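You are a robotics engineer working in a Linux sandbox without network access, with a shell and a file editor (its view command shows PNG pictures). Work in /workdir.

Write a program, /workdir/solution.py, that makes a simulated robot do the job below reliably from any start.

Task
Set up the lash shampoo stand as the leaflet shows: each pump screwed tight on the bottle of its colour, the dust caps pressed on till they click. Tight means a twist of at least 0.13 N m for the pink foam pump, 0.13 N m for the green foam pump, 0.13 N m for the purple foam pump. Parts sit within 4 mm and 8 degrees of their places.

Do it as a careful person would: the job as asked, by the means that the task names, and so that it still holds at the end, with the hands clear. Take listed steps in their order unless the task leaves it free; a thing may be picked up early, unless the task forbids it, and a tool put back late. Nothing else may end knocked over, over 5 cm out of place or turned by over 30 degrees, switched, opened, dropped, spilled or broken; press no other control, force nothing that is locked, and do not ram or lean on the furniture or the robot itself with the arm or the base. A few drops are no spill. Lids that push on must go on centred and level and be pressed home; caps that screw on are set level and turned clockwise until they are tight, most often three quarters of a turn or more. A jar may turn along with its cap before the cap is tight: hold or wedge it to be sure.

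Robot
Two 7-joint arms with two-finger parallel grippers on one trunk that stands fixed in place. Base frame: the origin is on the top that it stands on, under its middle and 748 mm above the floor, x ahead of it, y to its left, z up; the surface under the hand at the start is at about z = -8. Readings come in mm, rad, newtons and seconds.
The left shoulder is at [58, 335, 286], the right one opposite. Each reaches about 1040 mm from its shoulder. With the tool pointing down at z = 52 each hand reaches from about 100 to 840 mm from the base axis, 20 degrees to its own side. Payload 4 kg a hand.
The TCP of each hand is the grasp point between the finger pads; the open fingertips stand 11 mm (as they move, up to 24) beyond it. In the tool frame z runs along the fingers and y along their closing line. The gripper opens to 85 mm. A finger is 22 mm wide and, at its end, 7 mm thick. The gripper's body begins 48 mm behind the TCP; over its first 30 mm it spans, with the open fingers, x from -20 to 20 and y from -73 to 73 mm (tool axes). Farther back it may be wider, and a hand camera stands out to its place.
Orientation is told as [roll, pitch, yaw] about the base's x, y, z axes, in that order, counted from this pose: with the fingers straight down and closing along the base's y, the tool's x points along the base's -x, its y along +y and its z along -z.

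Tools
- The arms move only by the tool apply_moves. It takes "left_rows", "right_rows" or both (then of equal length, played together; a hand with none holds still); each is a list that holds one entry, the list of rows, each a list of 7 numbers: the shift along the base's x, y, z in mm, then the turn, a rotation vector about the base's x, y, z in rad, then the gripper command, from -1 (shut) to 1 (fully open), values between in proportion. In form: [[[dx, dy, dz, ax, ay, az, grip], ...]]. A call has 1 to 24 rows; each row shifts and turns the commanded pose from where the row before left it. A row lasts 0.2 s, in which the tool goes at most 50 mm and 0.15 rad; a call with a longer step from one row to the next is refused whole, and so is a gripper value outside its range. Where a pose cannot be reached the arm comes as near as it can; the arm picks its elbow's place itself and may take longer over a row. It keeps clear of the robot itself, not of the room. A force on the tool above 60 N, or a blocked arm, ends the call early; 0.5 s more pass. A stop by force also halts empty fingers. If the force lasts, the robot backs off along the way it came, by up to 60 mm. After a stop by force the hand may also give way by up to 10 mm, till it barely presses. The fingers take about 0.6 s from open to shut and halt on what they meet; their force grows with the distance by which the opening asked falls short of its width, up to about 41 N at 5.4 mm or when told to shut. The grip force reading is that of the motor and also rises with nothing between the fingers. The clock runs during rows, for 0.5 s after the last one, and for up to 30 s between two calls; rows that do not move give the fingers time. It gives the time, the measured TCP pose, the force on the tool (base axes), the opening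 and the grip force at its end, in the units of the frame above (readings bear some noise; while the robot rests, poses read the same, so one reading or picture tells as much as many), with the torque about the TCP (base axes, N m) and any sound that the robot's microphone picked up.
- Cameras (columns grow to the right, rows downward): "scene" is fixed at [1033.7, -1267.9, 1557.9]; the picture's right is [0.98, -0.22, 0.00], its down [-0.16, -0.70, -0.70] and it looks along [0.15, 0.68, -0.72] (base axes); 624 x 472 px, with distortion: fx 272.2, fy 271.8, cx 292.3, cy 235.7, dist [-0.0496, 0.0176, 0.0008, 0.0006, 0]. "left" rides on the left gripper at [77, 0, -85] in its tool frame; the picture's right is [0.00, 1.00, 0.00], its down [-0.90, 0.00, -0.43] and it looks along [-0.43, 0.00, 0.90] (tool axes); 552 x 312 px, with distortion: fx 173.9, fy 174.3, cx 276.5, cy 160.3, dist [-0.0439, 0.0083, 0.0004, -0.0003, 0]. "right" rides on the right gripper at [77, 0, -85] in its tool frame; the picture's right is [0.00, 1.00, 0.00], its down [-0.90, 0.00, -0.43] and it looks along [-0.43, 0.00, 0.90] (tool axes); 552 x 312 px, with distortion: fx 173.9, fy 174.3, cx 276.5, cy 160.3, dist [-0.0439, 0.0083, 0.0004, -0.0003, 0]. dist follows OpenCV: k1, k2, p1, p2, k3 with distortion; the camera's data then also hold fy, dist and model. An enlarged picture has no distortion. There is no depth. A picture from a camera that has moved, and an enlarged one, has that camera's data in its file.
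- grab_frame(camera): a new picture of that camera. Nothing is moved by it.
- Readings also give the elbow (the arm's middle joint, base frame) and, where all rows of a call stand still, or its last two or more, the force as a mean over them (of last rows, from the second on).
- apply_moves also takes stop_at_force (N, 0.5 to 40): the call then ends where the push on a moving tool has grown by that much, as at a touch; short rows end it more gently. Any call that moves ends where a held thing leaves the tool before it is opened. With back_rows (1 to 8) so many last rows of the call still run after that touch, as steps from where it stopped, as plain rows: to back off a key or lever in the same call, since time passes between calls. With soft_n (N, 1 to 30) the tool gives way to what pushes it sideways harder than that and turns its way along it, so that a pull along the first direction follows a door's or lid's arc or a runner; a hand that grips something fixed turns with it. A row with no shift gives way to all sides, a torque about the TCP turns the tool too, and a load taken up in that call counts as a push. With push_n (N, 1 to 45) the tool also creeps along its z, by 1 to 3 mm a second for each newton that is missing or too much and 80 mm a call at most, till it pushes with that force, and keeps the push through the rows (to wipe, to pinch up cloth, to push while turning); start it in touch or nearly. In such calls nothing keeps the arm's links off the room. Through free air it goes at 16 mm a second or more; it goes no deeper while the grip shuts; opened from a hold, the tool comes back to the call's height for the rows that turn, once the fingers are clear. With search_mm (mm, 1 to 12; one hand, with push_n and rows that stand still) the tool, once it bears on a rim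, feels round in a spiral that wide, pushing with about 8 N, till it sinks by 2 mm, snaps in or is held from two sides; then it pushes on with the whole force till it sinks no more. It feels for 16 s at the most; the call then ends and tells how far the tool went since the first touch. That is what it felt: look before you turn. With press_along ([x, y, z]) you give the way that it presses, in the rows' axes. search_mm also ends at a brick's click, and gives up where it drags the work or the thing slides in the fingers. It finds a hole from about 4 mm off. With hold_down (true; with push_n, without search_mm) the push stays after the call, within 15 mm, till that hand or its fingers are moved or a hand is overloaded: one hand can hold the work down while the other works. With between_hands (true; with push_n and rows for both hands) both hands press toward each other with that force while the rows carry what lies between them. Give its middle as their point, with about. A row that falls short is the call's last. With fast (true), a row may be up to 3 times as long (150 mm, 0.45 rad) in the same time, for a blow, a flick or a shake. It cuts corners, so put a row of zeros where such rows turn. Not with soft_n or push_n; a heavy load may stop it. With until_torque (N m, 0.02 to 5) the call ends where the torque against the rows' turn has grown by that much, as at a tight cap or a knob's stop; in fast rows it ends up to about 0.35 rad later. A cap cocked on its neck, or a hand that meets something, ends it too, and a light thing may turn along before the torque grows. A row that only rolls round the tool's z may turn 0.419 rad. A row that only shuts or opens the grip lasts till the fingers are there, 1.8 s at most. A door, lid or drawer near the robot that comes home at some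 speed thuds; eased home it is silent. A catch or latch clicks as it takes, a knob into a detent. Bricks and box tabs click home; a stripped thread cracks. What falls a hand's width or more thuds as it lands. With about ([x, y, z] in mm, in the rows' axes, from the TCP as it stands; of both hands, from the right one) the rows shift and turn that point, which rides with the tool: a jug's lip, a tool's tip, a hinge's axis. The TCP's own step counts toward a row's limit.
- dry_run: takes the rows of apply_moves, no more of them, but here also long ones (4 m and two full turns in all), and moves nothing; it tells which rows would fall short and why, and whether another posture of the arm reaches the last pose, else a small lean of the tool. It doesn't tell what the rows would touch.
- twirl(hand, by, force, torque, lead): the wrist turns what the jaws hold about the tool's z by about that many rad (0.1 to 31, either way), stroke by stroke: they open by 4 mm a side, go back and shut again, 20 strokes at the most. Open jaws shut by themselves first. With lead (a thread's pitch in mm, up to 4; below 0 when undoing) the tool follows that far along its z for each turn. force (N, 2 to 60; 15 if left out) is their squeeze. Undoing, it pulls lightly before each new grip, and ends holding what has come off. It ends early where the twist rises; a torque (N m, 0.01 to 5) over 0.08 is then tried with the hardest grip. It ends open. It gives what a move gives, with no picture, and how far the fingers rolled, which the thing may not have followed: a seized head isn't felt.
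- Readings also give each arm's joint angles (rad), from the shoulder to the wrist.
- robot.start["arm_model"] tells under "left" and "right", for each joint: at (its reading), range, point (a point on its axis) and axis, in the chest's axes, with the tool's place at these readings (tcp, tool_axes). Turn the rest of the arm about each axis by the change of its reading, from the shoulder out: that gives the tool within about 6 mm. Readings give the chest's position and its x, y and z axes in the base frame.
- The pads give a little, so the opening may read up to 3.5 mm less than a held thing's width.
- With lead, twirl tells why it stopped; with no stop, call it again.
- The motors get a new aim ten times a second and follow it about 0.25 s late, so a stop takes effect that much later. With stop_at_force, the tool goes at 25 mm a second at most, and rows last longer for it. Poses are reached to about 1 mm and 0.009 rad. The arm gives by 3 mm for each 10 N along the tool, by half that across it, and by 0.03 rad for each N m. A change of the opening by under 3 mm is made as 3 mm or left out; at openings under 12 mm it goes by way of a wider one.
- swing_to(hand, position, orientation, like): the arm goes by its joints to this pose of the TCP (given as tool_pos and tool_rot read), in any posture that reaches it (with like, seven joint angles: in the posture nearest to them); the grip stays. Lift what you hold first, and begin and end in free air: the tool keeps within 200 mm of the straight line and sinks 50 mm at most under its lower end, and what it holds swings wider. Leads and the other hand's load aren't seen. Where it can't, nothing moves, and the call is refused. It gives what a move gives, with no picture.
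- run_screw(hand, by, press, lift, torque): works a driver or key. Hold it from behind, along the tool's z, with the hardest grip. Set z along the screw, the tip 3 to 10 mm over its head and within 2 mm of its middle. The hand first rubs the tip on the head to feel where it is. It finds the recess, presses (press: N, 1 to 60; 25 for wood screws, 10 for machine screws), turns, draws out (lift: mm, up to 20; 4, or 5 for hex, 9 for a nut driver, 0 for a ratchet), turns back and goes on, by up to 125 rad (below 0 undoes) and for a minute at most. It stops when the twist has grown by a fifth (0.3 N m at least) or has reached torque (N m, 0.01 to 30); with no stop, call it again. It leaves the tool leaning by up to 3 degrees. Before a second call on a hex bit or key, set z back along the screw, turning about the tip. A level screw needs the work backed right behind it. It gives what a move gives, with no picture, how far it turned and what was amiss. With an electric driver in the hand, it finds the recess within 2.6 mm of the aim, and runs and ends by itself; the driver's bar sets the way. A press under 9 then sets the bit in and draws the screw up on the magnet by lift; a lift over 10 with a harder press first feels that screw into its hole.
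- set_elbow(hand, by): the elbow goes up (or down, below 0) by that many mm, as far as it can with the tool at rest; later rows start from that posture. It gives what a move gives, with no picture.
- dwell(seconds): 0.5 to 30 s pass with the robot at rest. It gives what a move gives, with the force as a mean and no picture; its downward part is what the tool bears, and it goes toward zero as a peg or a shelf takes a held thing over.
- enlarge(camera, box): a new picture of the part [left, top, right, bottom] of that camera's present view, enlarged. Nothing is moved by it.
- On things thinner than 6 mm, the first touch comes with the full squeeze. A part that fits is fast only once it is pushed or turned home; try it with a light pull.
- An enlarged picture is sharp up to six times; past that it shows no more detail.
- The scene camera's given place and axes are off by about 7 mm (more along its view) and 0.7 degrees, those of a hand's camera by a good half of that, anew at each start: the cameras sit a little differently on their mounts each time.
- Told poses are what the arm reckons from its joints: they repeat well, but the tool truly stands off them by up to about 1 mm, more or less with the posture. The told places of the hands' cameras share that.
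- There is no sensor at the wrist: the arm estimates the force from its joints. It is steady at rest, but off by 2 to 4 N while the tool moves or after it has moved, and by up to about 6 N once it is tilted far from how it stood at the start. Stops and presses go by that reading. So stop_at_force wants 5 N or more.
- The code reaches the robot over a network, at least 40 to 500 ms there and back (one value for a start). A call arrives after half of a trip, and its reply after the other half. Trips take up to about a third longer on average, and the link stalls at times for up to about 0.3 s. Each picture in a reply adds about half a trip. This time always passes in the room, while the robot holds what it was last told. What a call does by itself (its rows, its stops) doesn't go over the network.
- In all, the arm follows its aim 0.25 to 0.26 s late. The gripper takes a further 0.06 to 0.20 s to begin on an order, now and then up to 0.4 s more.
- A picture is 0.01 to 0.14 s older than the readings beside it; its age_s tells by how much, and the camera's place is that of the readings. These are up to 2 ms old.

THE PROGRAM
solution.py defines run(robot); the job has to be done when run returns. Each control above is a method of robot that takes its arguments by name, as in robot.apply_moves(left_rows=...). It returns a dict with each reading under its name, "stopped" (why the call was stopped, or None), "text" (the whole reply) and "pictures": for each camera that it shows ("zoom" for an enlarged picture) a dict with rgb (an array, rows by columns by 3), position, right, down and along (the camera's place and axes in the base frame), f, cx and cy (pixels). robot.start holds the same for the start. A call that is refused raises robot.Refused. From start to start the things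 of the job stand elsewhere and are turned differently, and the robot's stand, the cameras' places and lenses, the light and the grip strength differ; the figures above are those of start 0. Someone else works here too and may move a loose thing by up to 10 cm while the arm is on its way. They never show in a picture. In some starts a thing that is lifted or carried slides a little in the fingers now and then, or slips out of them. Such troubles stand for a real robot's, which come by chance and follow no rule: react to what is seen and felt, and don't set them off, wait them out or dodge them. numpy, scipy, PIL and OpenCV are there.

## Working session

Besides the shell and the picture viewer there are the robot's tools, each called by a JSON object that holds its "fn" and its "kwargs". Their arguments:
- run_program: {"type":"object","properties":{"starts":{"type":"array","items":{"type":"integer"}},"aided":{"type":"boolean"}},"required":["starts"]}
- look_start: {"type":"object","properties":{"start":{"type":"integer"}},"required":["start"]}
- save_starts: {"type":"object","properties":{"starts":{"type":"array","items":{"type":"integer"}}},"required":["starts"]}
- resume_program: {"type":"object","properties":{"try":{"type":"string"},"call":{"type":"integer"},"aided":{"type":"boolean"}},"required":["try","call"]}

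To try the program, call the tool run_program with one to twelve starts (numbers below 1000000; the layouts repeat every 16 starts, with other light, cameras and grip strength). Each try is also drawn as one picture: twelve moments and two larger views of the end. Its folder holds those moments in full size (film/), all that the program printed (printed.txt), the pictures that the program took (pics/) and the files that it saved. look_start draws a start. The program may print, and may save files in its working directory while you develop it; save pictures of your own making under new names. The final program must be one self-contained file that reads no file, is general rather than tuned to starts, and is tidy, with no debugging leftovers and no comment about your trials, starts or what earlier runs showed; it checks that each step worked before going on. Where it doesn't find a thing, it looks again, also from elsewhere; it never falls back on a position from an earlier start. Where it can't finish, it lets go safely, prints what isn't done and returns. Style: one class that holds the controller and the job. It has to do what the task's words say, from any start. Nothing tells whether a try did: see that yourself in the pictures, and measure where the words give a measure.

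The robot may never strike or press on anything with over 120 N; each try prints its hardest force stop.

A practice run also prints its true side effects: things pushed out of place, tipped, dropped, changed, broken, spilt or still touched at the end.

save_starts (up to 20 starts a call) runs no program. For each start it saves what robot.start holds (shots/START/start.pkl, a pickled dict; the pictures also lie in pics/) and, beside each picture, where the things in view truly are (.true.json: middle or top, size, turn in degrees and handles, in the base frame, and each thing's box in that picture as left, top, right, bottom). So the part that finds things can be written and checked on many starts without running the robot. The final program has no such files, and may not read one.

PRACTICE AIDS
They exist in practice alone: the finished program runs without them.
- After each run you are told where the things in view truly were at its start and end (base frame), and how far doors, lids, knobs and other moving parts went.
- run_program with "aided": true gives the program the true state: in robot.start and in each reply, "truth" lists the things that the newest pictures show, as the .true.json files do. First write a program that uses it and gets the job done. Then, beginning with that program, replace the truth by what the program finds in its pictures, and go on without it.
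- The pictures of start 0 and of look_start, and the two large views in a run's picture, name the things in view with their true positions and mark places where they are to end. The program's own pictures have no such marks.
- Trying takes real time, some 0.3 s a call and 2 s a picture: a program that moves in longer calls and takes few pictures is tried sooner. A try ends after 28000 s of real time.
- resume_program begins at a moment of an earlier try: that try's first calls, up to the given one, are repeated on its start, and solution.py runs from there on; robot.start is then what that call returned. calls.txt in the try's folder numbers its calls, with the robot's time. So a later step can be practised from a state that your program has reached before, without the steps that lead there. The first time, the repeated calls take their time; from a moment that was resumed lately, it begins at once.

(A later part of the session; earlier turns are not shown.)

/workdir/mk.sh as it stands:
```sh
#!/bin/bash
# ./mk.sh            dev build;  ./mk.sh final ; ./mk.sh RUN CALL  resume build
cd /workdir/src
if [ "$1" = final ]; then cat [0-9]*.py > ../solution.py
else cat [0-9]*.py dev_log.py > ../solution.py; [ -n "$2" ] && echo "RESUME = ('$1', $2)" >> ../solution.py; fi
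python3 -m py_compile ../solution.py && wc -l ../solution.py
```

```bash
cd /workdir; cat src/50_handle.py src/20_grasp.py
```

```text
    # ------------------------------------------------------------------ handling parts

    def reach_for(self, grasp, then=()):
        """Brings a hand to where it is a straight way from a grasp; tells whether it could."""
        return self.travel(grasp.grip.hand, shifted(grasp.pose, -60 * grasp.pose[:3, 2]), [grasp.pose, *then], grasp.grip.opening)

    def close_on(self, part, grasp, correction):
        """Goes on to a grasp, shifted by a correction, and shuts the fingers on the part; returns their opening."""
        hand, goal = grasp.grip.hand, shifted(grasp.pose, correction)
        part.tried.append(goal)
        self.move(hand, shifted(goal, -30 * goal[:3, 2]))
        if self.lower(hand, goal, 8.0) and norm(self.pose(hand)[:3, 3] - goal[:3, 3]) > 4:
            raise Trouble(f"the fingers met something on their way to the {self.name(part)}")
        self.settle(hand, goal)
        opening = self.set_jaws(hand, grasp.grip.width - SQUEEZE[part.kind])
        widest = max(2 * radius for first, last, radius in SHAPES[part.kind] if first - 13 < grasp.grip.station < last + 13)
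        if not grasp.grip.width - 3.8 < opening < widest + (3.5 if part.kind == "brush" else 0.75):
            raise Trouble(f"the fingers did not close on the {self.name(part)}")
        return opening

    def take(self, part, grasps):
        """Picks a part up by the first grasp that the arm can get to; returns the hand, or None."""
        for grasp in distinct(grasps, lambda grasp: grasp.pose, 10):
            hand, way_out = grasp.grip.hand, self.way_out(part, grasp)
            if way_out and self.reach_for(grasp, shifted(grasp.pose, way_out)):
                break
        else:
            return None
        opening = self.close_on(part, grasp, self.confirm(part, hand))
        tool = self.pose(hand)
        in_hand = np.linalg.inv(tool) @ self.part_pose(part)
        axis = unit(in_hand[:3, 2] * (1, 0, 1))
        held_point = (in_hand[:3, 3] + grasp.grip.station * in_hand[:3, 2]) * (1, 0, 1)
        self.held[hand] = Record(part=part, width=max(grasp.grip.width, opening), opening=opening, tries=0,
                                 in_hand=make_pose(held_point - grasp.grip.station * axis, axis_frame(axis)))
        part.foot, part.seat = None, None
        for way in way_out:
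            self.move(hand, shifted(tool, way), 20.0)
        self.check_hold(hand)
        return hand

    def nudge(self, part):
        """Pushes a part that can't be gripped where it lies a little way toward free room."""
        for push in distinct(self.pushes(part), lambda push: push.pose, 8):
            hand, hover, end = push.hand, shifted(push.pose, -60 * push.pose[:3, 2]), shifted(push.pose, push.way)
            if self.travel(hand, hover, [push.pose, end], 1.0):
                part.tried.append(push.pose)
                if not self.lower(hand, push.pose):
                    self.move(hand, end, 10.0, stop_at_force=7)
                    self.note(part, shifted(self.part_pose(part), 0.7 * (self.pose(hand)[:3, 3] - push.pose[:3, 3])))
                    self.move(hand, push.pose, 15.0)
                self.back_off()
                return self.follow_stand()
        raise Trouble(f"found no way to grip the {self.name(part)}")

    def check_hold(self, hand):
        """Looks at how the held part lies in the fingers; returns by how far its ends have slid."""
        held, tool = self.held[hand], self.pose(hand)
        kind, before = held.part.kind, tool @ held.in_hand
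        view = self.look(hand, self.middle(kind, before), 0.55 * SHAPES[kind][-1][1] + 12)
        along, hinge = before[:3, 2], tool[:3, 1]
        across, pivot = np.cross(hinge, along), before[:3, 3] + self.held_station(hand) * along
        give, proof = (0.15, 0.11) if kind == "brush" else (1.0, 0.07)
        sliding = np.array([[*along, 0, 0, 0], [*(give * across), 0, 0, 0],
                            0.02 * np.r_[np.cross(hinge, self.middle(kind, before) - pivot), hinge]])
        play = np.array([[*(0.4 * hinge), 0, 0, 0], [0, 0, 0, *(0.004 * across)]])
        kept, score = self.fit(kind, before, [view], np.vstack([0.4 * sliding, play]), ["load"], (1.0, 0.5))
        shifts = [give * out * tool[:3, 2] for out in (-6, 0, 6, 12)]
        shifts += [slide * along for slide in (-40, -32, -24, -16, -8, 8, 16, 24) if abs(slide) < 1.5 * SAG[kind] + 9]
        guesses = [twisted(kept, np.r_[shift, turn * hinge], pivot - shift) for shift in shifts for turn in (-0.4, -0.2, 0, 0.2, 0.4)]
        slid, slid_score = max((self.fit(kind, guess, [view], np.vstack([3 * sliding, play]), ["load"]) for guess in guesses),
                               key=lambda result: result[1])
        pose = slid if slid_score > max(1.15 * score, score + proof, SEEN) else kept
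        held.in_hand = np.linalg.inv(tool) @ pose
        ends = [(0, 0, 0), (0, 0, SHAPES[kind][-1][1])]
        return norm(transform(pose, ends) - transform(before, ends)).max()

    def held_station(self, hand):
        """The station of the held part that lies between the pads."""
        return transform(np.linalg.inv(self.held[hand].in_hand), [(0, 0, 12)])[0, 2]

    def let_go(self, hand):
        """Opens the fingers where the held part stands, and draws the hand back."""
        held, self.held[hand] = self.held[hand], None
        pose = self.pose(hand)
        self.note(held.part, pose @ held.in_hand)
        held.part.tried, held.part.letdowns = [], []
        self.set_jaws(hand, held.width + 10)
        self.move(hand, shifted(pose, -20 * pose[:3, 2]), 10.0)
        self.move(hand, shifted(pose, -55 * pose[:3, 2]))

    def set_down(self, hand, seat):
        """Sets the held part on a tray so that it can be taken by a better grasp."""
        for pose in distinct(self.rest_options(hand, seat), lambda pose: pose, 12):
            if self.travel(hand, shifted(pose, UP * 50), [pose]):
                self.check_hold(hand)
                self.move(hand, shifted(pose, UP * 15))
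                self.lower(hand, shifted(pose, -UP * 8))
                return self.let_go(hand)
        raise Trouble(f"found no place to set the {self.name(self.held[hand].part)} down")

    def upright_over(self, hand, seat):
        """The pose, nearest to the hand's own, in which the held part stands on a seat."""
        part = self.pose(hand) @ self.held[hand].in_hand
        lean = np.cross(part[:3, 2], UP)
        axes = turn_matrix(unit(lean) * np.arctan2(norm(lean), part[2, 2])) @ part[:3, :3]
        return make_pose(self.seat_pose(seat)[:3, 3], axes) @ np.linalg.inv(self.held[hand].in_hand)

    def carry(self, hand, seat):
        """Brings the held part upright over its seat; tells whether the arm can."""
        held = self.held[hand]
        rise = UP * (SEAT_WAY[held.part.kind] + SAG[held.part.kind] + MARGIN)
        for tries in range(4):
            self.seek_stand(hand)
            poses, costs = self.seat_options(hand, held.part.kind, held.in_hand, held.width, seat)
            costs += 0.15 * self.effort(hand, poses)
            options = poses[np.argsort(costs)[:np.isfinite(costs).sum()]]
            if not any(self.travel(hand, shifted(pose, rise), [pose]) for pose in distinct(options, lambda pose: pose, 8)):
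                return False
            if max(self.check_hold(hand), self.check_stand(hand)) < 4 and (tries or not self.stand_in_doubt):
                break
        return True

    def insert(self, hand, seat):
        """Lowers the held part onto its seat. Where it meets a rim, it feels round for the opening, mostly in
        the direction in which the pads leave the part free to tilt."""
        held = self.held[hand]
        kind, goal = held.part.kind, self.upright_over(hand, seat)
        step, stretch = FEELING[kind]
        cells = sorted(itertools.product(range(-7, 8), range(-2, 3)), key=lambda cell: np.hypot(cell[0] / stretch, cell[1]))
        offsets = np.array(cells[:25]) @ [step * np.cross(goal[:3, 1], UP), 0.75 * step * goal[:3, 1]]
        height = SEAT_WAY[kind] + 8
        for taps, offset in enumerate(offsets):
            self.settle(hand, shifted(goal, offset + UP * height))
            if not self.lower(hand, shifted(goal, offset - UP * 9)):
                raise Trouble(f"the {self.name(held.part)} met nothing where its seat should be")
            height = self.pose(hand)[2, 3] - goal[2, 3]
            if height < (6 if taps < 4 else min(SEAT_WAY[kind] - 10, 25)):
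                return
            height += 4
            self.move(hand, shifted(self.pose(hand), UP * 4))
            if taps % 6 == 0 and max(self.check_hold(hand), self.check_stand(hand)) > 4:
                raise Trouble(f"the {self.name(held.part)} or the stand has shifted")
            if kind == "cap" and taps == 6:
                held.in_hand = held.in_hand @ CAP_FLIP
                raise Trouble("the cap seems to be upside down")
        raise Trouble(f"the {self.name(held.part)} did not go in")

    def withdraw(self, hand):
        """Takes a hand out from among the things by the freer way, or by the other one where that is barred."""
        held = self.held[hand]
        if not held and self.state[hand + "_opening"] > self.opening[hand] + 2:
            self.set_jaws(hand, self.state[hand + "_opening"] + 9)
        pose = self.pose(hand)
        ways = [UP * 100, UP * 50] if held else [-65 * pose[:3, 2], UP * 65]
        costs = [self.rate(hand, shifted(pose, way / 2)[None], [way / 2], self.opening[hand], [], self.load(hand), -50)[0] for way in ways]
        for k in np.argsort(np.add(costs, (0, 2))):
            with contextlib.suppress(Trouble):
                return self.move(hand, shifted(pose, ways[k]), 20.0)

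    def back_off(self):
        """Takes both hands out from among the things, the upper one first."""
        for hand in sorted(HANDS, key=lambda hand: -self.pose(hand)[2, 3]):
            with contextlib.suppress(Trouble, self.robot.Refused):
                height = self.pose(hand)[2, 3]
                if height < SAFE_HEIGHT - 40:
                    self.withdraw(hand)
                if not self.parked and not self.held[hand] and self.pose(OTHER[hand])[2, 3] < height and self.fixed:
                    self.park(hand)

    def pick_up(self, part, seat):
        """Takes a part, if it can by a grasp that also serves to seat it; returns the hand, or None."""
        direct = self.grasps(part, seat)
        return (self.take(part, [grasp for grasp in direct if grasp.cost < 9]) or self.take(part, self.grasps(part))
                or self.take(part, direct) or self.take(part, self.grasps(part, play=LEAST_PLAY)))

    def holder(self, part):
        return next((hand for hand in HANDS if self.held[hand] and self.held[hand].part is part), None)

    def bring(self, part):
        """Puts a part on its seat, with a change of grip where that is needed, and sees that it is there."""
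        for _ in range(6):
            if not self.holder(part):
                self.locate(part)
                for other in [other for other in self.parts if other.in_doubt]:
                    with contextlib.suppress(Trouble):
                        self.locate(other, everywhere=False)
                if self.is_on(part, self.seat_for(part)):
                    return
                if not self.pick_up(part, self.seat_for(part)):
                    self.nudge(part)
                    continue
            hand, seat = self.holder(part), self.seat_for(part)
            self.held[hand].tries += 1
            well_held = abs(self.held_station(hand) - HOLDS[part.kind][0][0]) < 20
            if self.held[hand].tries <= 2 and well_held and self.carry(hand, seat):
                self.insert(hand, seat)
                self.let_go(hand)
            else:
                self.set_down(hand, seat)
        raise Trouble(f"the {self.name(part)} does not sit in its place")

    def is_on(self, part, seat, leeway=7.0):
        """Whether a part stands on a seat; if so, it is taken to go with the stand from now on."""
        def miss():
            return transform(np.linalg.inv(self.fixed["stand"]), [part.seen_at])[0] - self.middle(part.kind, make_pose(seat, np.eye(3)))

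        part.seat = None
        if part.axis[2] > 0.99 and abs(miss()[2]) < leeway:
            if 2 < norm(miss()[:2]) < 110:
                self.follow_stand()
            if norm(miss()[:2]) < 4.5:
                self.note_seated(part, seat)
        return part.seat is not None

    # ------------------------------------------------------------------ planning grasps

    @staticmethod
    def part_pose(part):
        return make_pose(part.foot, axis_frame(part.axis))

    @staticmethod
    def grip_poses(grip, rolls):
        """Tool poses in a part's frame. The fingers slant from the part's axis, with the camera on either
        side, and meet the axis 'depth' beyond the TCP; at roll 0 the hand stands out along the part's x."""
        z = np.array([-np.sin(grip.slant), 0.0, -np.cos(grip.slant)])
        y = np.array([0.0, grip.side, 0.0])
        pose = make_pose(UP * grip.station - z * grip.depth, np.stack([np.cross(y, z), y, z], -1))
        return make_pose(np.zeros(3), yaw_matrix(rolls)) @ pose

    @staticmethod
    def grips(kind, holds, slants, lying, play=PLAY, hands=HANDS):
        """The ways for the hands to grip a part at these holds and slants (degrees).

        Fingers that run along a brush pinch its head, and one that points at the camera can't be seen well.
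        On a lying brush, a corner of the pads has to bite beyond its axis."""
        for hand, (station, width, reluctance), slant, side in itertools.product(hands, holds, np.radians(slants), (1, -1)):
            depths = (10, 15) if kind == "cap" else (16, 21) if lying and width < 25 else (6, 11, 16)
            costs = {depth: 0.08 * depth for depth in (depths if lying else depths[:1]) + (19,) * (play == LEAST_PLAY)}
            if kind == "brush":
                reluctance += 2.0 * (slant < 0.55) + 0.7 * (side > 0)
                if lying:
                    costs = {fingertip(width) + (11 * abs(np.cos(slant)) - bite) / np.sin(slant): 1 + 4 / bite for bite in (7, 4.5, 3, 1.5)}
            for depth, cost in costs.items():
                yield Record(hand=hand, station=station, width=width, opening=width + play, slant=slant, side=side,
                             depth=depth, least_gap=min(play - 6, 0.8), cost=reluctance + cost)

    def rate(self, hand, poses, ways, opening, skip, load=None, least=0.8):
        """The cost of standing at each pose and of the straight ways (shifts) to and from it."""
        stops = np.stack([poses] + [shifted(poses, way * share) for way in ways for share in (0.25, 0.6, 1.0)], 1)
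        strain = self.strain(self.posture(hand, stops)).max(-1).min(0)
        cost = np.full(len(poses), np.inf)
        able = np.flatnonzero(strain < 1)
        able = able[self.room(self.posture(hand, poses[able]), opening, skip, load) > least]
        gap = self.room(self.posture(hand, stops[able]), opening, skip, load)
        gap = np.minimum(gap[:, 0], gap[:, 1:].min(1, initial=np.inf) - 1)
        tight = 3 * np.exp(-np.maximum(gap, 0) / 3) + 1.5 * np.exp(-np.maximum(gap, 0) / 12)
        refused = 3 * nearness(poses[able], self.dead_ends[hand], 0.4, 130)
        cost[able] = np.where(gap > least, 2.5 * strain[able] ** 2 + tight + refused, np.inf)
        return cost

    def rate_picks(self, grip, poses, skip):
        return grip.cost + self.rate(grip.hand, poses, [-60 * poses[:, :3, 2]], grip.opening, skip, least=grip.least_gap)

    def seat_options(self, hand, kind, in_hand, width, seat):
        """Tool poses that stand a held part on a seat of the stand, and their costs."""
        poses = make_pose(self.seat_pose(seat)[:3, 3], yaw_matrix(np.radians(np.arange(0, 360, 10.0)))) @ np.linalg.inv(in_hand)
        return poses, self.rate(hand, poses, [UP * (SEAT_WAY[kind] + SAG[kind] + MARGIN), -50 * poses[:, :3, 2]], width + 10, [])

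    def rate_seating(self, grip, kind, seat):
        in_hand = np.linalg.inv(self.grip_poses(grip, 0.0))
        return self.seat_options(grip.hand, kind, in_hand, grip.width, seat)[1].min() + 1.2 * grip.slant ** 2

    @staticmethod
    def staleness(part, poses):
        """An added cost for tool poses like those that were of no use with a part."""
        return 4 * nearness(poses, part.tried, 0.35, 25)

    def grasps(self, part, seat=None, play=PLAY):
        """Grasps, the best first, by which a part can be put on a seat in one go; with no seat, lifted at all."""
        lying, holds = abs(part.axis[2]) < 0.7, HOLDS[part.kind]
        rolls = np.radians(np.arange(-45, 46, 7.5) if lying else np.arange(0, 360, 15.0))
        if lying:
            slants = range(30, 151, 12) if seat is None else (25, 35, 45, 55, 65, 78, 90)
        else:
            slants = (0, 12, 24, 34, 44, 55) if part.axis[2] > 0 else (125, 135, 145)
        found, seating = [], {}
        for grip in self.grips(part.kind, holds if seat is None else holds[:1], slants, lying, play):
            poses = self.part_pose(part) @ self.grip_poses(grip, rolls)
            costs = self.rate_picks(grip, poses, [part]) + (3 * rolls ** 2 if lying else 0)
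            if seat is None:
                costs += 1.5 * np.arccos(np.clip(-poses[:, 2, 2], -1, 1)) ** 2
            elif np.isfinite(costs).any():
                key = grip.hand, grip.slant, grip.side
                seating[key] = seating[key] if key in seating else self.rate_seating(grip, part.kind, seat)
                costs += seating[key]
            costs += self.staleness(part, poses)
            found += [Record(grip=grip, pose=pose, cost=cost) for pose, cost in zip(poses, costs) if np.isfinite(cost)]
        return sorted(found, key=lambda grasp: grasp.cost)

    def way_out(self, part, grasp):
        """The shifts that draw a gripped part clear of what stands over it; None if it or the fingers would catch."""
        if part.axis[2] > 0.9:
            return [unit(UP + part.axis) * (95 if part.kind == "pump" else 45)]
        hand, width = grasp.grip.hand, grasp.grip.width
        if self.room(self.posture(hand, shifted(grasp.pose, UP * 3)), max(width - 8, 0), [part, "floor"]) < 0:
            return None
        load = placed(np.linalg.inv(grasp.pose) @ self.part_pose(part), part_spheres(part.kind))
        least = min(1.0, self.room(self.posture(hand, shifted(grasp.pose, UP * 6)), width, [part], load) - 1.5)
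        best, best_cost = None, np.inf
        for rise, distance in itertools.product((18, 8), (0, 25, 50, 80, 115)):
            for aside in distance * heading(np.radians(np.arange(0, 360, 30.0 if distance else 360.0))):
                corners = np.array([UP * rise, UP * rise + aside, UP * 85 + aside])
                arm = self.posture(hand, shifted(grasp.pose, np.vstack([np.linspace(a, b, 9) for a, b in zip(corners, corners[1:])])))
                gaps = self.room(arm, width, [part], load)
                cost = distance / 40 + 3 * np.exp(-gaps.min() / 5) + 3 * np.exp(-gaps[9:].min() / 5)
                if gaps.min() > least and cost < best_cost and self.strain(arm).max(-1).min() < 1:
                    best, best_cost = [*corners[:2], UP * (CARRY_HEIGHT + 10) + aside], cost
        return best

    def pushes(self, part):
        """Pushes with the shut fingertips, the best first, that move a part toward free room."""
        spheres = placed(self.part_pose(part), part_spheres(part.kind))
        shifts = np.vstack([length * heading(np.radians(np.arange(0, 360, 20.0))) for length in PUSH_LENGTHS])
        moved = spheres[:, :3] + shifts[:, None, None] * np.linspace(0.25, 1, 4)[:, None, None]
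        gaps = np.minimum(self.gaps(moved, [part, "floor"]) - spheres[:, 3], 20)
        headroom = np.minimum(self.gaps(part.seen_at + shifts + UP * 55, [part, "floor"]), 55)
        jam = np.maximum(min((self.gaps(spheres[:, :3], [part, "floor"]) - spheres[:, 3]).min(), 0) - gaps.min((1, 2)), 0)
        gains = (gaps[:, -1].mean(1) + 2 * np.minimum(gaps.min(2), 3).mean(1) + headroom / 2 - 2 * jam
                 - np.maximum(self.overhang(moved[:, -1]).max(1) + 40, 0) / 3)
        leans = np.vstack([np.zeros(3)] + [lean * heading(np.radians(np.arange(0, 360, 45.0))) for lean in (0.25, 0.5)]
                          + [lean * heading(np.radians(np.arange(180, 361, 30.0))) for lean in (0.85, 1.15)])
        places, found = list(itertools.product(spheres[::-2], (-0.2, 0.4), (0, 12))), []
        for rank, k in enumerate(np.argsort(-gains)):
            way = unit(shifts[k])
            for quarter, hand in itertools.product(range(4), HANDS):
                axes = yaw_matrix(np.arctan2(way[1], way[0])) @ turn_matrix(leans) @ yaw_matrix(quarter * np.pi / 2) @ TOOL_DOWN
                tips = np.array([sphere[:3] + UP * height * sphere[3] - way * (sphere[3] + (14, 10)[quarter % 2] + back)
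                                 for sphere, height, back in places])
                poses = make_pose(tips[:, None] - fingertip(0) * axes[:, :, 2] + np.outer(5 * norm(leans) ** 2, way), axes).reshape(-1, 4, 4)
                ways = np.repeat([shifts[k] + way * (back + 3) for _, _, back in places], len(axes), 0)
                costs = np.add.outer([2 * height + back / 6 - sphere[3] / 8 for sphere, height, back in places], 2 * norm(leans)).ravel()
                costs += self.rate(hand, poses, [-60 * poses[:, :3, 2]], 0.0, []) + self.staleness(part, poses) - gains[k] / 4
                able = np.isfinite(costs)
                costs[able] += self.rate(hand, poses[able], [ways[able]], 0.0, [part])
                found += [Record(hand=hand, pose=poses[i], way=ways[i], cost=costs[i]) for i in np.flatnonzero(np.isfinite(costs))]
            if rank > 5 and len(found) > 20:
                break
        return sorted(found, key=lambda push: push.cost)

    def rest_options(self, hand, seat):
        """Tool poses that set the held part down, first those on a tray nearby from where it goes on well."""
        held = self.held[hand]
        kind, spheres, options = held.part.kind, part_spheres(held.part.kind), []
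        spots = self.floor_under(np.array([(x, y, 0) for x in MAP_X[::20] for y in MAP_Y[::20]]))
        spots, yaws = spots[self.overhang(spots) < -55], np.radians(np.arange(0, 360, 22.5))
        spots, yaws = np.repeat(spots, len(yaws), 0), np.tile(yaws, len(spots))
        remoteness = sum(norm(spots[:, :2] - end[:2, 3]) for end in (self.pose(hand), self.fixed["stand"])) / 170
        remoteness += (spots[:, 2] < self.table + 1) * (4.0 if kind in ("bottle", "cap") else 1.0)
        from_part = np.linalg.inv(held.in_hand)
        from_above = make_pose(np.zeros(3), yaw_matrix(-np.arctan2(-from_part[1, 2], -from_part[0, 2]))) @ from_part
        for rise, reluctance in SET_DOWNS[kind]:
            rests, lying = resting(kind, spots, yaws, rise), abs(rise) < 1
            beside, above = ((self.gaps(transform(rests, spheres[:, :3]) + UP * lift, ["floor"]) - spheres[:, 3]).min(1) for lift in (0, 24))
            free = (beside > (3 if kind == "pump" else 12)) & (above > 15)
            poses, costs = rests @ from_above, np.where(free, reluctance + remoteness, np.inf)
            costs[free] += 0.6 * self.rate(hand, poses[free], [UP * 50, -50 * poses[free, :3, 2]], held.width + 10, [])
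            keep = np.argsort(costs)[:min(250, np.isfinite(costs).sum())]
            left_so, onward = resting(kind, spots[keep], yaws[keep], np.trunc(rise)), np.full(len(keep), 30.0)
            for grip in self.grips(kind, HOLDS[kind][:1], (40, 55, 78) if lying else (0, 30), lying):
                if len(keep) and np.isfinite(seating := self.rate_seating(grip, kind, seat)):
                    onward = np.minimum(onward, seating + self.rate_picks(grip, left_so @ self.grip_poses(grip, 0.0), []))
            options += zip(costs[keep] + onward, poses[keep])
        return [pose for _, pose in sorted(options, key=lambda option: option[0])]
```

```bash
cd /workdir; ./mk.sh 043_start150 212; echo "LIMIT = 3" >> solution.py; grep -n -E "^\[2[0-9][0-9] " runs/043_start150/log.txt | head -40 | cut -c1-200
```

```text
2177 ../solution.py
37:[205 318s cpu48] jaws 30.0 38.4 53.4
38:[207 319s cpu49] hold slid 0.9 scores 0.45 0.47 w 38.4 err [ 0.7 -0.5 -0.6] tilt 0/0 yaw -45.0
39:[207 319s cpu49] carry left
40:[211 328s cpu50]     ! ['stopped (left hand): the held thing left the tool'] [429.9, -67.5, 140.3] [-0.8, -0.6, 0.0]
42:[211 328s cpu50] back_off
43:[212 329s cpu51] == install purple bottle
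44:[212 329s cpu51] locate purple bottle
45:[213 329s cpu51]  stand moved 0.7 score 0.59 err [0.5 0.7 0.9] tilt 0/0 yaw -43.0
46:[223 347s cpu53]  search purple bottle 4 [(0.42, [462.0, -116.0, 12.0], 0.0)] TRUE [([455.0, -112.0, 11.0], 90)]
47:[227 354s cpu53]  recognise purple bottle 4.0 [225, 227] True 0.41 col 1.00 std 1.00 [ 462.3 -116.8   12.4] moved [-0.1 -0.3  0.2] err [0.2 1.5 1.4] tilt 90/90 yaw 49.0
48:[227 354s cpu55] grasp left st88 sl90 side1 d16 c4.6 [ 12.5 -21.7  50. ]
49:[231 362s cpu55] confirm 0.46 moved [ 0.4 -0.3 -0.3] err [0.5 1.2 1.1] tilt 90/90 yaw 49.0
50:[237 368s cpu55] jaws 20.0 36.4 55.4
52:[237 368s cpu55] back_off
53:[239 371s cpu56] == install pink bottle
54:[239 371s cpu56] locate pink bottle
55:[247 389s cpu56]  recognise pink bottle 4.0 [245, 247] True 0.47 col 1.00 std 1.00 [ 306.5 -282.8   54.2] moved [-0.3 -0.1  1.1] err [ 0.5  0.2 -0.3] tilt 0/0 yaw 37.0
56:[247 389s cpu57] grasp left st62 sl0 side-1 d6 c0.8 [ 0.  0. 45.]
57:[256 409s cpu57] confirm 0.48 moved [ 0.2 -0.1 -0. ] err [ 0.7  0.1 -0.3] tilt 0/0 yaw 37.0
58:[262 416s cpu57] jaws 30.0 39.4 46.1
59:[264 417s cpu59] hold slid 1.1 scores 0.43 0.46 w 39.4 err [ 0.9 -0.1 -1.3] tilt 0/0 yaw 37.0
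60:[264 417s cpu59] carry left
61:[271 427s cpu61]  hold slid 1.0 scores 0.45 0.46 w 39.4 err [ 0.3  0.4 -0.4] tilt 0/0 yaw 127.0
62:[272 427s cpu61]  stand moved 0.7 score 0.56 err [1.  0.9 0.9] tilt 0/0 yaw -43.0
63:[272 427s cpu61] insert left
64:[276 434s cpu61]     ! ['stopped in row 6 (left hand): F'] [398.9, 52.5, 66.9] [0.4, 0.0, 0.1]
65:[277 435s cpu61]     ! ['stopped in row 1 (left hand): F'] [398.9, 52.3, 66.9] [0.2, 0.0, 0.4]
66:[277 435s cpu61] let_go left
67:[280 439s cpu61] locate pink bottle
68:[285 444s cpu61]  recognise pink bottle 4.0 [283, 285] True 0.46 col 1.00 std 1.00 [398.6  52.6  55.9] moved [-0.8  0.5  0.2] err [ 0.6  0.6 -0.6] tilt 0/0 yaw 128.0
69:[285 444s cpu61] == install purple bottle
70:[285 444s cpu61] locate purple bottle
71:[289 451s cpu62]  recognise purple bottle 4.0 [287, 289] True 0.45 col 1.00 std 1.00 [ 462.3 -116.6   12.3] moved [-0.4  0.5  0.2] err [0.1 1.6 1.3] tilt 90/90 yaw 49.0
72:[289 451s cpu64] grasp right st88 sl78 side-1 d16 c4.6 [ 12.5 -21.7  50. ]
73:[298 471s cpu64] confirm 0.38 moved [-0.7 -0.4  0.1] err [-0.6  1.2  1.4] tilt 90/90 yaw 49.0
```

{"fn": "resume_program", "kwargs": {"try": "043_start150", "call": 212, "aided": true}}

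```text
start 150: the program ran to its end; ended at 515 s after 123 calls; force stops 0; side effects: none; picture: runs/044_start150/film.png
truly, at the start (base frame, mm): foamer stand middle [440.0, -3.0, 7.0], turned -43.0 degrees; pink foamer bottle middle [306.0, -283.0, 45.0], turned 37.0 degrees; green foamer bottle middle [424.0, -213.0, 45.0], turned 131.0 degrees; purple foamer bottle middle [175.0, -166.0, 45.0], turned -45.0 degrees; cleansing brush middle [239.0, -153.0, 46.0], turned 41.0 degrees; cleansing brush middle [299.0, -100.0, 46.0], turned 41.0 degrees; pink foam pump middle [434.0, 97.0, 17.0], turned 10.0 degrees; clear dust cap middle [668.0, 92.0, 14.0], turned 42.0 degrees; green foam pump middle [526.0, 208.0, 21.0], turned -114.0 degrees; clear dust cap middle [722.0, 167.0, 14.0], turned 8.0 degrees; purple foam pump middle [737.0, 1.0, 17.0], turned -12.0 degrees; clear dust cap middle [793.0, 141.0, 14.0], turned -92.0 degrees; lash shampoo stand leaflet middle [292.0, 183.0, 124.0], turned 42.0 degrees; bottle tray middle [309.0, -172.0, 6.0], turned 41.0 degrees; pump tray middle [681.0, 185.0, 32.0], turned 42.0 degrees
truly, at the end (base frame, mm): foamer stand middle [440.0, -3.0, 7.0], turned -43.0 degrees; pink foamer bottle middle [399.0, 53.0, 47.0], turned -12.0 degrees; green foamer bottle middle [448.0, 6.0, 47.0], turned 136.0 degrees; purple foamer bottle middle [499.0, -40.0, 47.0], turned 2.0 degrees; cleansing brush middle [239.0, -153.0, 46.0], turned 41.0 degrees; cleansing brush middle [299.0, -100.0, 46.0], turned 41.0 degrees; pink foam pump middle [434.0, 97.0, 17.0], turned 10.0 degrees; clear dust cap middle [668.0, 92.0, 14.0], turned 42.0 degrees; green foam pump middle [526.0, 208.0, 21.0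], turned -114.0 degrees; clear dust cap middle [722.0, 167.0, 14.0], turned 8.0 degrees; purple foam pump middle [737.0, 1.0, 17.0], turned -12.0 degrees; clear dust cap middle [793.0, 141.0, 14.0], turned -92.0 degrees; lash shampoo stand leaflet middle [292.0, 183.0, 124.0], turned 42.0 degrees; pump tray middle [681.0, 185.0, 32.0], turned 42.0 degrees; bottle tray middle [309.0, -172.0, 6.0], turned 41.0 degrees; trainer foot middle [293.0, 11.0, -194.0], turned 44.0 degrees
truly, parts that move: blonde brow powder case lid turns from 0 (shut) to 105 (open) degrees: -0 at the start, -0 to -0 on the way, -0 at the end; rose blush compact lid turns from 0 (shut) to 105 (open) degrees: -0 at the start, -0 to -0 on the way, -0 at the end; nude eye palette lid turns from 0 (shut) to 105 (open) degrees: 101.2 at the start, 101.2 to 101.2 on the way, 101.2 at the end
limit setbacks 0 MB 337
```

```bash
cd /workdir; head -45 runs/044_start150/log.txt | cut -c1-190; ./mk.sh 043_start141 852; echo "LIMIT = 4" >> solution.py; grep -n -E "==|Setback|FORCED" runs/043_start141/log.txt | cut -c1-160 | tail -32
```

```text
[0 329s cpu1] == get_bearings
[212 329s cpu1] == install purple bottle
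[212 329s cpu1] locate purple bottle
[213 329s cpu1]  stand moved 0.9 score 0.60 err [0.3 0.7 0.9] tilt 0/0 yaw -43.0
[223 346s cpu3]  search purple bottle 4 [(0.41, [462.0, -116.0, 13.0], 0.0)] TRUE [([455.0, -112.0, 11.0], 90)]
[227 354s cpu3]  recognise purple bottle 4.0 [225, 227] True 0.44 col 1.00 std 1.00 [ 462.4 -116.7   12.6] moved [ 0.  -0.3  0. ] err [0.3 1.6 1.6] tilt 90/90 yaw 49.0
[227 354s cpu5] grasp left st94 sl90 side1 d16 c5.5 [ 12.5 -21.7  50. ]
[231 362s cpu5] confirm 0.44 moved [ 0.2 -0.4 -0.3] err [0.4 1.2 1.3] tilt 90/90 yaw 49.0
[241 372s cpu6] hold slid 1.5 scores 0.42 0.44 w 28.9 err [0.5 0.7 0.2] tilt 91/91 yaw 51.0
[241 372s cpu6] set_down left
[244 378s cpu11]  hold slid 0.6 scores 0.43 0.44 w 28.9 err [-0.2  1.5  1. ] tilt 90/90 yaw 45.0
[246 382s cpu11]     ! ['stopped in row 4 (left hand): F'] [426.3, -186.2, 36.1] [-0.7, 0.4, 1.6]
[247 384s cpu11]     ! ['stopped in row 1 (left hand): F'] [426.3, -186.2, 36.0] [0.1, 0.1, 1.1]
[247 384s cpu11]  let_go left
[250 387s cpu11] locate purple bottle
[259 408s cpu11]  recognise purple bottle 4.0 [257, 259] True 0.51 col 1.00 std 1.00 [ 392.  -167.2   18.1] moved [-7.9 -7.3  0.5] err [-0.7  0.5  1.1] tilt 90/90 yaw 45.0
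[259 408s cpu12] grasp right st62 sl25 side-1 d11 c3.1 [ 0.  0. 50.]
[264 417s cpu12] confirm 0.54 moved [0.1 0.3 0.1] err [-0.6  0.8  1.2] tilt 90/90 yaw 45.0
[270 424s cpu12] jaws 30.0 39.4 44.5
[274 426s cpu13] hold slid 1.5 scores 0.51 0.51 w 39.4 err [0.1 0.2 1.3] tilt 89/89 yaw 45.0
[274 426s cpu13] carry right
[279 435s cpu15]  hold slid 0.9 scores 0.42 0.42 w 39.4 err [-0.8  1.   0.1] tilt 1/1 yaw 2.0
[280 435s cpu15]  stand moved 0.6 score 0.40 err [0.1 0.2 0.9] tilt 0/0 yaw -43.0
[280 435s cpu15] insert right
[284 442s cpu15]     ! ['stopped in row 6 (right hand): F'] [495.8, -36.9, 71.2] [0.1, -0.5, 1.2]
[285 443s cpu15]     ! ['stopped in row 2 (right hand): F'] [496.2, -36.7, 71.1] [1.1, 0.1, 1.0]
[285 443s cpu15] let_go right
[288 447s cpu15] locate purple bottle
[293 453s cpu16]  recognise purple bottle 4.0 [291, 293] True 0.46 col 1.00 std 1.00 [498.4 -40.1  56.2] moved [-0.1  0.2 -1.3] err [-0.6 -0.1 -0.3] tilt 0/0 yaw 2.0
[293 453s cpu16] == install pink bottle
[293 453s cpu16] locate pink bottle
[297 459s cpu16]  recognise pink bottle 4.0 [295, 297] True 0.48 col 1.00 std 1.00 [ 306.4 -282.9   53.4] moved [-0.4 -0.2  0.3] err [ 0.4  0.1 -1.1] tilt 0/0 yaw 37.0
[297 459s cpu17] grasp left st62 sl0 side-1 d6 c0.8 [ 0.  0. 45.]
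[306 480s cpu17] confirm 0.44 moved [0.4 0.2 0.2] err [ 0.8  0.2 -0.9] tilt 0/0 yaw 37.0
[312 487s cpu17] jaws 30.0 39.4 44.1
[314 488s cpu18] hold slid 0.6 scores 0.45 0.48 w 39.4 err [ 1.  -0.  -1.1] tilt 0/0 yaw 37.0
[314 488s cpu18] carry left
[321 498s cpu20]  hold slid 0.5 scores 0.40 0.43 w 39.4 err [ 0.4  0.6 -0.6] tilt 0/0 yaw -12.0
[322 498s cpu20]  stand moved 1.2 score 0.52 err [0.6 1.  0.9] tilt 0/0 yaw -43.0
[322 498s cpu20] insert left
[326 505s cpu20]     ! ['stopped in row 6 (left hand): F'] [398.5, 53.8, 66.0] [-0.1, 0.2, 1.6]
[327 506s cpu20]     ! ['stopped in row 2 (left hand): F'] [398.7, 53.7, 66.0] [-0.4, -0.9, 1.2]
[327 506s cpu20] let_go left
[330 509s cpu20] locate pink bottle
[335 515s cpu21]  recognise pink bottle 4.0 [333, 335] True 0.42 col 1.00 std 1.00 [399.2  53.3  55.7] moved [ 0.1  0.1 -0. ] err [ 0.2  0.3 -0.8] tilt 0/0 yaw -12.0
2177 ../solution.py
238:[852 1472s cpu136] == install cap
246:Setback: the fingers did not close on the cap.
248:[882 1534s cpu149] == install cap
256:[905 1572s cpu151]  FORCED DROP cap [663.7  81.2  75.6] [ 0. -0.  1.]
257:Setback: the cap slipped out of the fingers.
259:[908 1578s cpu151] == install cap
269:Setback: the cap is no longer where it was.
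271:[935 1645s cpu166] == install cap
279:[958 1687s cpu168]  FORCED DROP cap [765.1 191.   62.5] [ 0. -0.  1.]
280:Setback: the cap slipped out of the fingers.
282:[961 1692s cpu168] == install cap
311:[1042 1831s cpu187] == install cap
322:Setback: the cap is no longer where it was.
324:[1080 1922s cpu206] == install cap
359:Setback: the cap is no longer where it was.
361:[1139 2067s cpu258] == install cap
378:Setback: the cap is no longer where it was.
380:[1175 2148s cpu283] == install cap
444:[1355 2514s cpu355] == install cap
480:Setback: the cap is no longer where it was.
482:[1538 2830s cpu413] == install cap
497:Setback: the cap is no longer where it was.
499:[1582 2951s cpu431] == install cap
504:Setback: the fingers did not close on the cap.
506:[1599 2976s cpu432] == install cap
511:Setback: the cap is no longer where it was.
513:[1610 2993s cpu433] == install cap
518:Setback: the cap is no longer where it was.
520:[1622 3013s cpu434] == install cap
525:Setback: the fingers did not close on the cap.
527:[1640 3040s cpu434] == clear_hand left
528:[1642 3048s cpu434] == clear_hand right
```

{"fn": "resume_program", "kwargs": {"try": "043_start141", "call": 852, "aided": true}}

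```text
start 141: the program ran to its end; ended at 1485 s after 17 calls; force stops 0; side effects: none; picture: runs/045_start141/film.png
truly, at the start (base frame, mm): foamer stand middle [530.0, -30.0, 14.0], turned 167.0 degrees; pink foamer bottle middle [371.0, -184.0, 52.0], turned 35.0 degrees; green foamer bottle middle [230.0, -217.0, 52.0], turned 67.0 degrees; purple foamer bottle middle [288.0, -299.0, 52.0], turned -105.0 degrees; cleansing brush middle [267.0, -244.0, 53.0], turned 54.0 degrees; cleansing brush middle [314.0, -180.0, 53.0], turned 54.0 degrees; pink foam pump middle [691.0, 209.0, 23.0], turned 105.0 degrees; clear dust cap middle [756.0, 122.0, 21.0], turned 22.0 degrees; green foam pump middle [568.0, 312.0, 23.0], turned 84.0 degrees; clear dust cap middle [641.0, 59.0, 15.0], turned -10.0 degrees; purple foam pump middle [871.0, 414.0, 24.0], turned -28.0 degrees; clear dust cap middle [810.0, 190.0, 21.0], turned 153.0 degrees; lash shampoo stand leaflet middle [262.0, 142.0, 131.0], turned 51.0 degrees; bottle tray middle [339.0, -248.0, 13.0], turned 54.0 degrees; pump tray middle [686.0, 217.0, 39.0], turned 51.0 degrees
truly, at the end (base frame, mm): foamer stand middle [534.0, -38.0, 14.0], turned 168.0 degrees; pink foamer bottle middle [598.0, -63.0, 54.0], turned 58.0 degrees; green foamer bottle middle [532.0, -49.0, 54.0], turned 124.0 degrees; purple foamer bottle middle [466.0, -34.0, 54.0], turned -65.0 degrees; cleansing brush middle [267.0, -244.0, 53.0], turned 54.0 degrees; cleansing brush middle [314.0, -180.0, 53.0], turned 54.0 degrees; pink foam pump middle [598.0, -63.0, 76.0], turned 2.0 degrees; clear dust cap middle [756.0, 122.0, 21.0], turned 22.0 degrees; green foam pump middle [774.0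, 279.0, 23.0], turned 40.0 degrees; clear dust cap middle [515.0, 81.0, 16.0], turned 40.0 degrees; purple foam pump middle [466.0, -34.0, 76.0], turned -162.0 degrees; clear dust cap middle [810.0, 190.0, 21.0], turned 153.0 degrees; lash shampoo stand leaflet middle [262.0, 142.0, 131.0], turned 51.0 degrees; bottle tray middle [339.0, -247.0, 13.0], turned 54.0 degrees; pump tray middle [685.0, 217.0, 39.0], turned 51.0 degrees
truly, parts that move: rose blush compact lid turns from 0 (shut) to 105 (open) degrees: -0 at the start, -0 to -0 on the way, -0 at the end; nude eye palette lid turns from 0 (shut) to 105 (open) degrees: 101.6 at the start, 101.6 to 101.6 on the way, 101.6 at the end
CRASH setbacks 0 MB 156
```

```bash
cd /workdir; cat runs/045_start141/log.txt | cut -c1-220; tail -3 solution.py; sed -n 225,250p runs/043_start141/log.txt | cut -c1-200; wc -l runs/043_start141/calls.txt; sed -n 845,860p runs/043_start141/calls.txt | cut -c1-150
```

```text
[0 1459s cpu1] == get_bearings
[852 1459s cpu2] == install cap
[852 1459s cpu2] locate cap
[853 1459s cpu2]  stand moved 0.0 score 0.05 DOUBT err [-3.5  5.3  0.8] tilt 0/0 yaw 168.0
Traceback (most recent call last):
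  File "solution.py", line 2171, in run
    try: LashStandJob(robot).run()
         ~~~~~~~~~~~~~~~~~~~~~~~^^
  File "solution.py", line 2023, in run
    if any(self.attempt(self.get_bearings) for _ in range(3)) and self.install_all():
                                                                  ~~~~~~~~~~~~~~~~^^
  File "solution.py", line 1999, in install_all
    part.failures += not self.attempt(self.install, part)
                         ~~~~~~~~~~~~^^^^^^^^^^^^^^^^^^^^
  File "solution.py", line 2148, in attempt
    return super().attempt(step, *a)
           ~~~~~~~~~~~~~~~^^^^^^^^^^
  File "solution.py", line 1987, in attempt
    step(*arguments)
    ~~~~^^^^^^^^^^^^
  File "solution.py", line 1971, in install
    self.bring(part)
    ~~~~~~~~~~^^^^^^
  File "solution.py", line 1808, in bring
    self.locate(part)
    ~~~~~~~~~~~^^^^^^
  File "solution.py", line 2164, in traced
    try: return inner(self, *a, **k)
                ~~~~~^^^^^^^^^^^^^^^
  File "solution.py", line 1548, in locate
    found = self.search(part, views, RESTS[part.kind], part.seen_at)
  File "solution.py", line 2114, in search
    r = super().search(part, views, rests, near, reach)
  File "solution.py", line 1399, in search
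    pose, score = self.weigh(part, [make_pose(point - station * axis, axis_frame(axis)) for axis in axes], views)
                  ~~~~~~~~~~^^^^^^^^^^^^^^^^^^^^^^^^^^^^^^^^^^^^^^^^^^^^^^^^^^^^^^^^^^^^^^^^^^^^^^^^^^^^^^^^^^^^^
  File "solution.py", line 1385, in weigh
    return pose, score * self.credit(part, pose, self.best_views(views, self.middle(part.kind, pose), 6))
                         ~~~~~~~~~~~^^^^^^^^^^^^^^^^^^^^^^^^^^^^^^^^^^^^^^^^^^^^^^^^^^^^^^^^^^^^^^^^^^^^^
  File "solution.py", line 1373, in credit
    letdowns = 0 if part.colour else sum(norm(middle - place) < 20 for place in part.letdowns[1:])
                                                                                ^^^^^^^^^^^^^
AttributeError: 'types.SimpleNamespace' object has no attribute 'letdowns'
CRASH
RESUME = None; LIMIT = 1000; DROPS = 0
RESUME = ('043_start141', 852)
LIMIT = 4
[828 1429s cpu133]   recognise green pump 4.0 [826, 828] True 0.33 col 1.00 std 1.00 [528.7 -44.6  87.4] moved [ 0.7 -0.2 -0.4] err [-0.3 -0.6 -0.1] tilt 0/0 yaw 166.0
[828 1429s cpu133] == install cap
[828 1429s cpu133] locate cap
[832 1436s cpu134]  recognise cap 4.0 [830, 832] True 0.39 col 1.25 std 1.00 [640.5  59.1  18. ] moved [ 2.2  1.4 -2. ] err [-0.5  0.1 -0.4] tilt 0/0 yaw -10.0
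[832 1436s cpu134] grasp left st21 sl12 side1 d10 c3.1 [ 0.  0. 45.]
[840 1455s cpu134] confirm 0.20 moved [-0.7 -1.2 -0.4] err [-1.2 -1.1 -0.8] tilt 0/0 yaw -10.0
[846 1462s cpu134] jaws 30.5 34.5 23.1
[848 1463s cpu135] hold slid 1.9 scores 0.30 0.37 w 34.5 err [-0.2  0.3 -1.4] tilt 3/0 yaw -10.0
[848 1463s cpu135] carry left
[849 1466s cpu135]  FORCED DROP cap [548.3  36.9 212.9] [-0.1  0.2  1. ]
[850 1469s cpu135]     ! ['heard: thud'] [547.9, 39.6, 224.1] [0.0, 0.2, 1.8]
Setback: the cap slipped out of the fingers.
[851 1470s cpu135] back_off
[852 1472s cpu136] == install cap
[852 1472s cpu136] locate cap
[853 1472s cpu136]  stand moved 0.6 score 0.38 err [-1.  -0.9  0.8] tilt 0/0 yaw 168.0
[863 1489s cpu139]  search cap 4 [(0.14, [723.0, -67.0, 13.0], 0.1), (0.1, [695.0, -98.0, 15.0], -0.0), (0.1, [757.0, -28.0, 11.0], -0.1), (0.08, [703.0, 60.0, 22.0], 0.3)] TRUE [([756.0, 122.0, 21.0]
[863 1489s cpu148]  search cap 4 [(0.16, [354.0, 151.0, 45.0], 0.0), (0.07, [492.0, 226.0, 103.0], 0.0), (0.07, [726.0, 101.0, 51.0], 1.0), (0.06, [482.0, -78.0, 47.0], 0.1)] TRUE [([756.0, 122.0, 21.
[867 1508s cpu148]  recognise cap 4.0 [865, 867] True 0.21 col 1.00 std 1.00 [731.6 -65.7  16.2] moved [8.4 1.2 3.5] err [ 104.4 -152.3    0.2] tilt 90/90 yaw 51.0
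[867 1508s cpu149] grasp right st21 sl90 side1 d15 c7.4 [ 0.  0. 50.]
[875 1525s cpu149] confirm 0.18 moved [ 1.4 -0.8  0.1] err [ 105.9 -153.1    0.3] tilt 90/90 yaw 51.0
Setback: the fingers did not close on the cap.
[881 1532s cpu149] back_off
[882 1534s cpu149] == install cap
[882 1534s cpu149] locate cap
[887 1541s cpu150]  recognise cap 4.0 [885, 887] True 0.40 col 1.25 std 1.00 [755.6 121.7  24.9] moved [0.1 0.5 0.5] err [-0.4 -0.3  0.5] tilt 0/0 yaw 22.0
1641 runs/043_start141/calls.txt
845 1461.7 s apply_moves
846 1463.2 s apply_moves
847 1463.4 s enlarge
848 1466.5 s swing_to
849 1468.6 s apply_moves
850 1469.9 s apply_moves
851 1471.6 s apply_moves
852 1472.2 s enlarge
853 1474.2 s swing_to
854 1475.5 s apply_moves
855 1475.7 s enlarge
856 1478.6 s swing_to
857 1478.8 s enlarge
858 1482.5 s swing_to
859 1482.6 s enlarge
860 1486.0 s swing_to
```

```bash
cd /workdir; ./mk.sh; tail -1 solution.py
```

```text
2176 ../solution.py
RESUME = None; LIMIT = 1000; DROPS = 0
```

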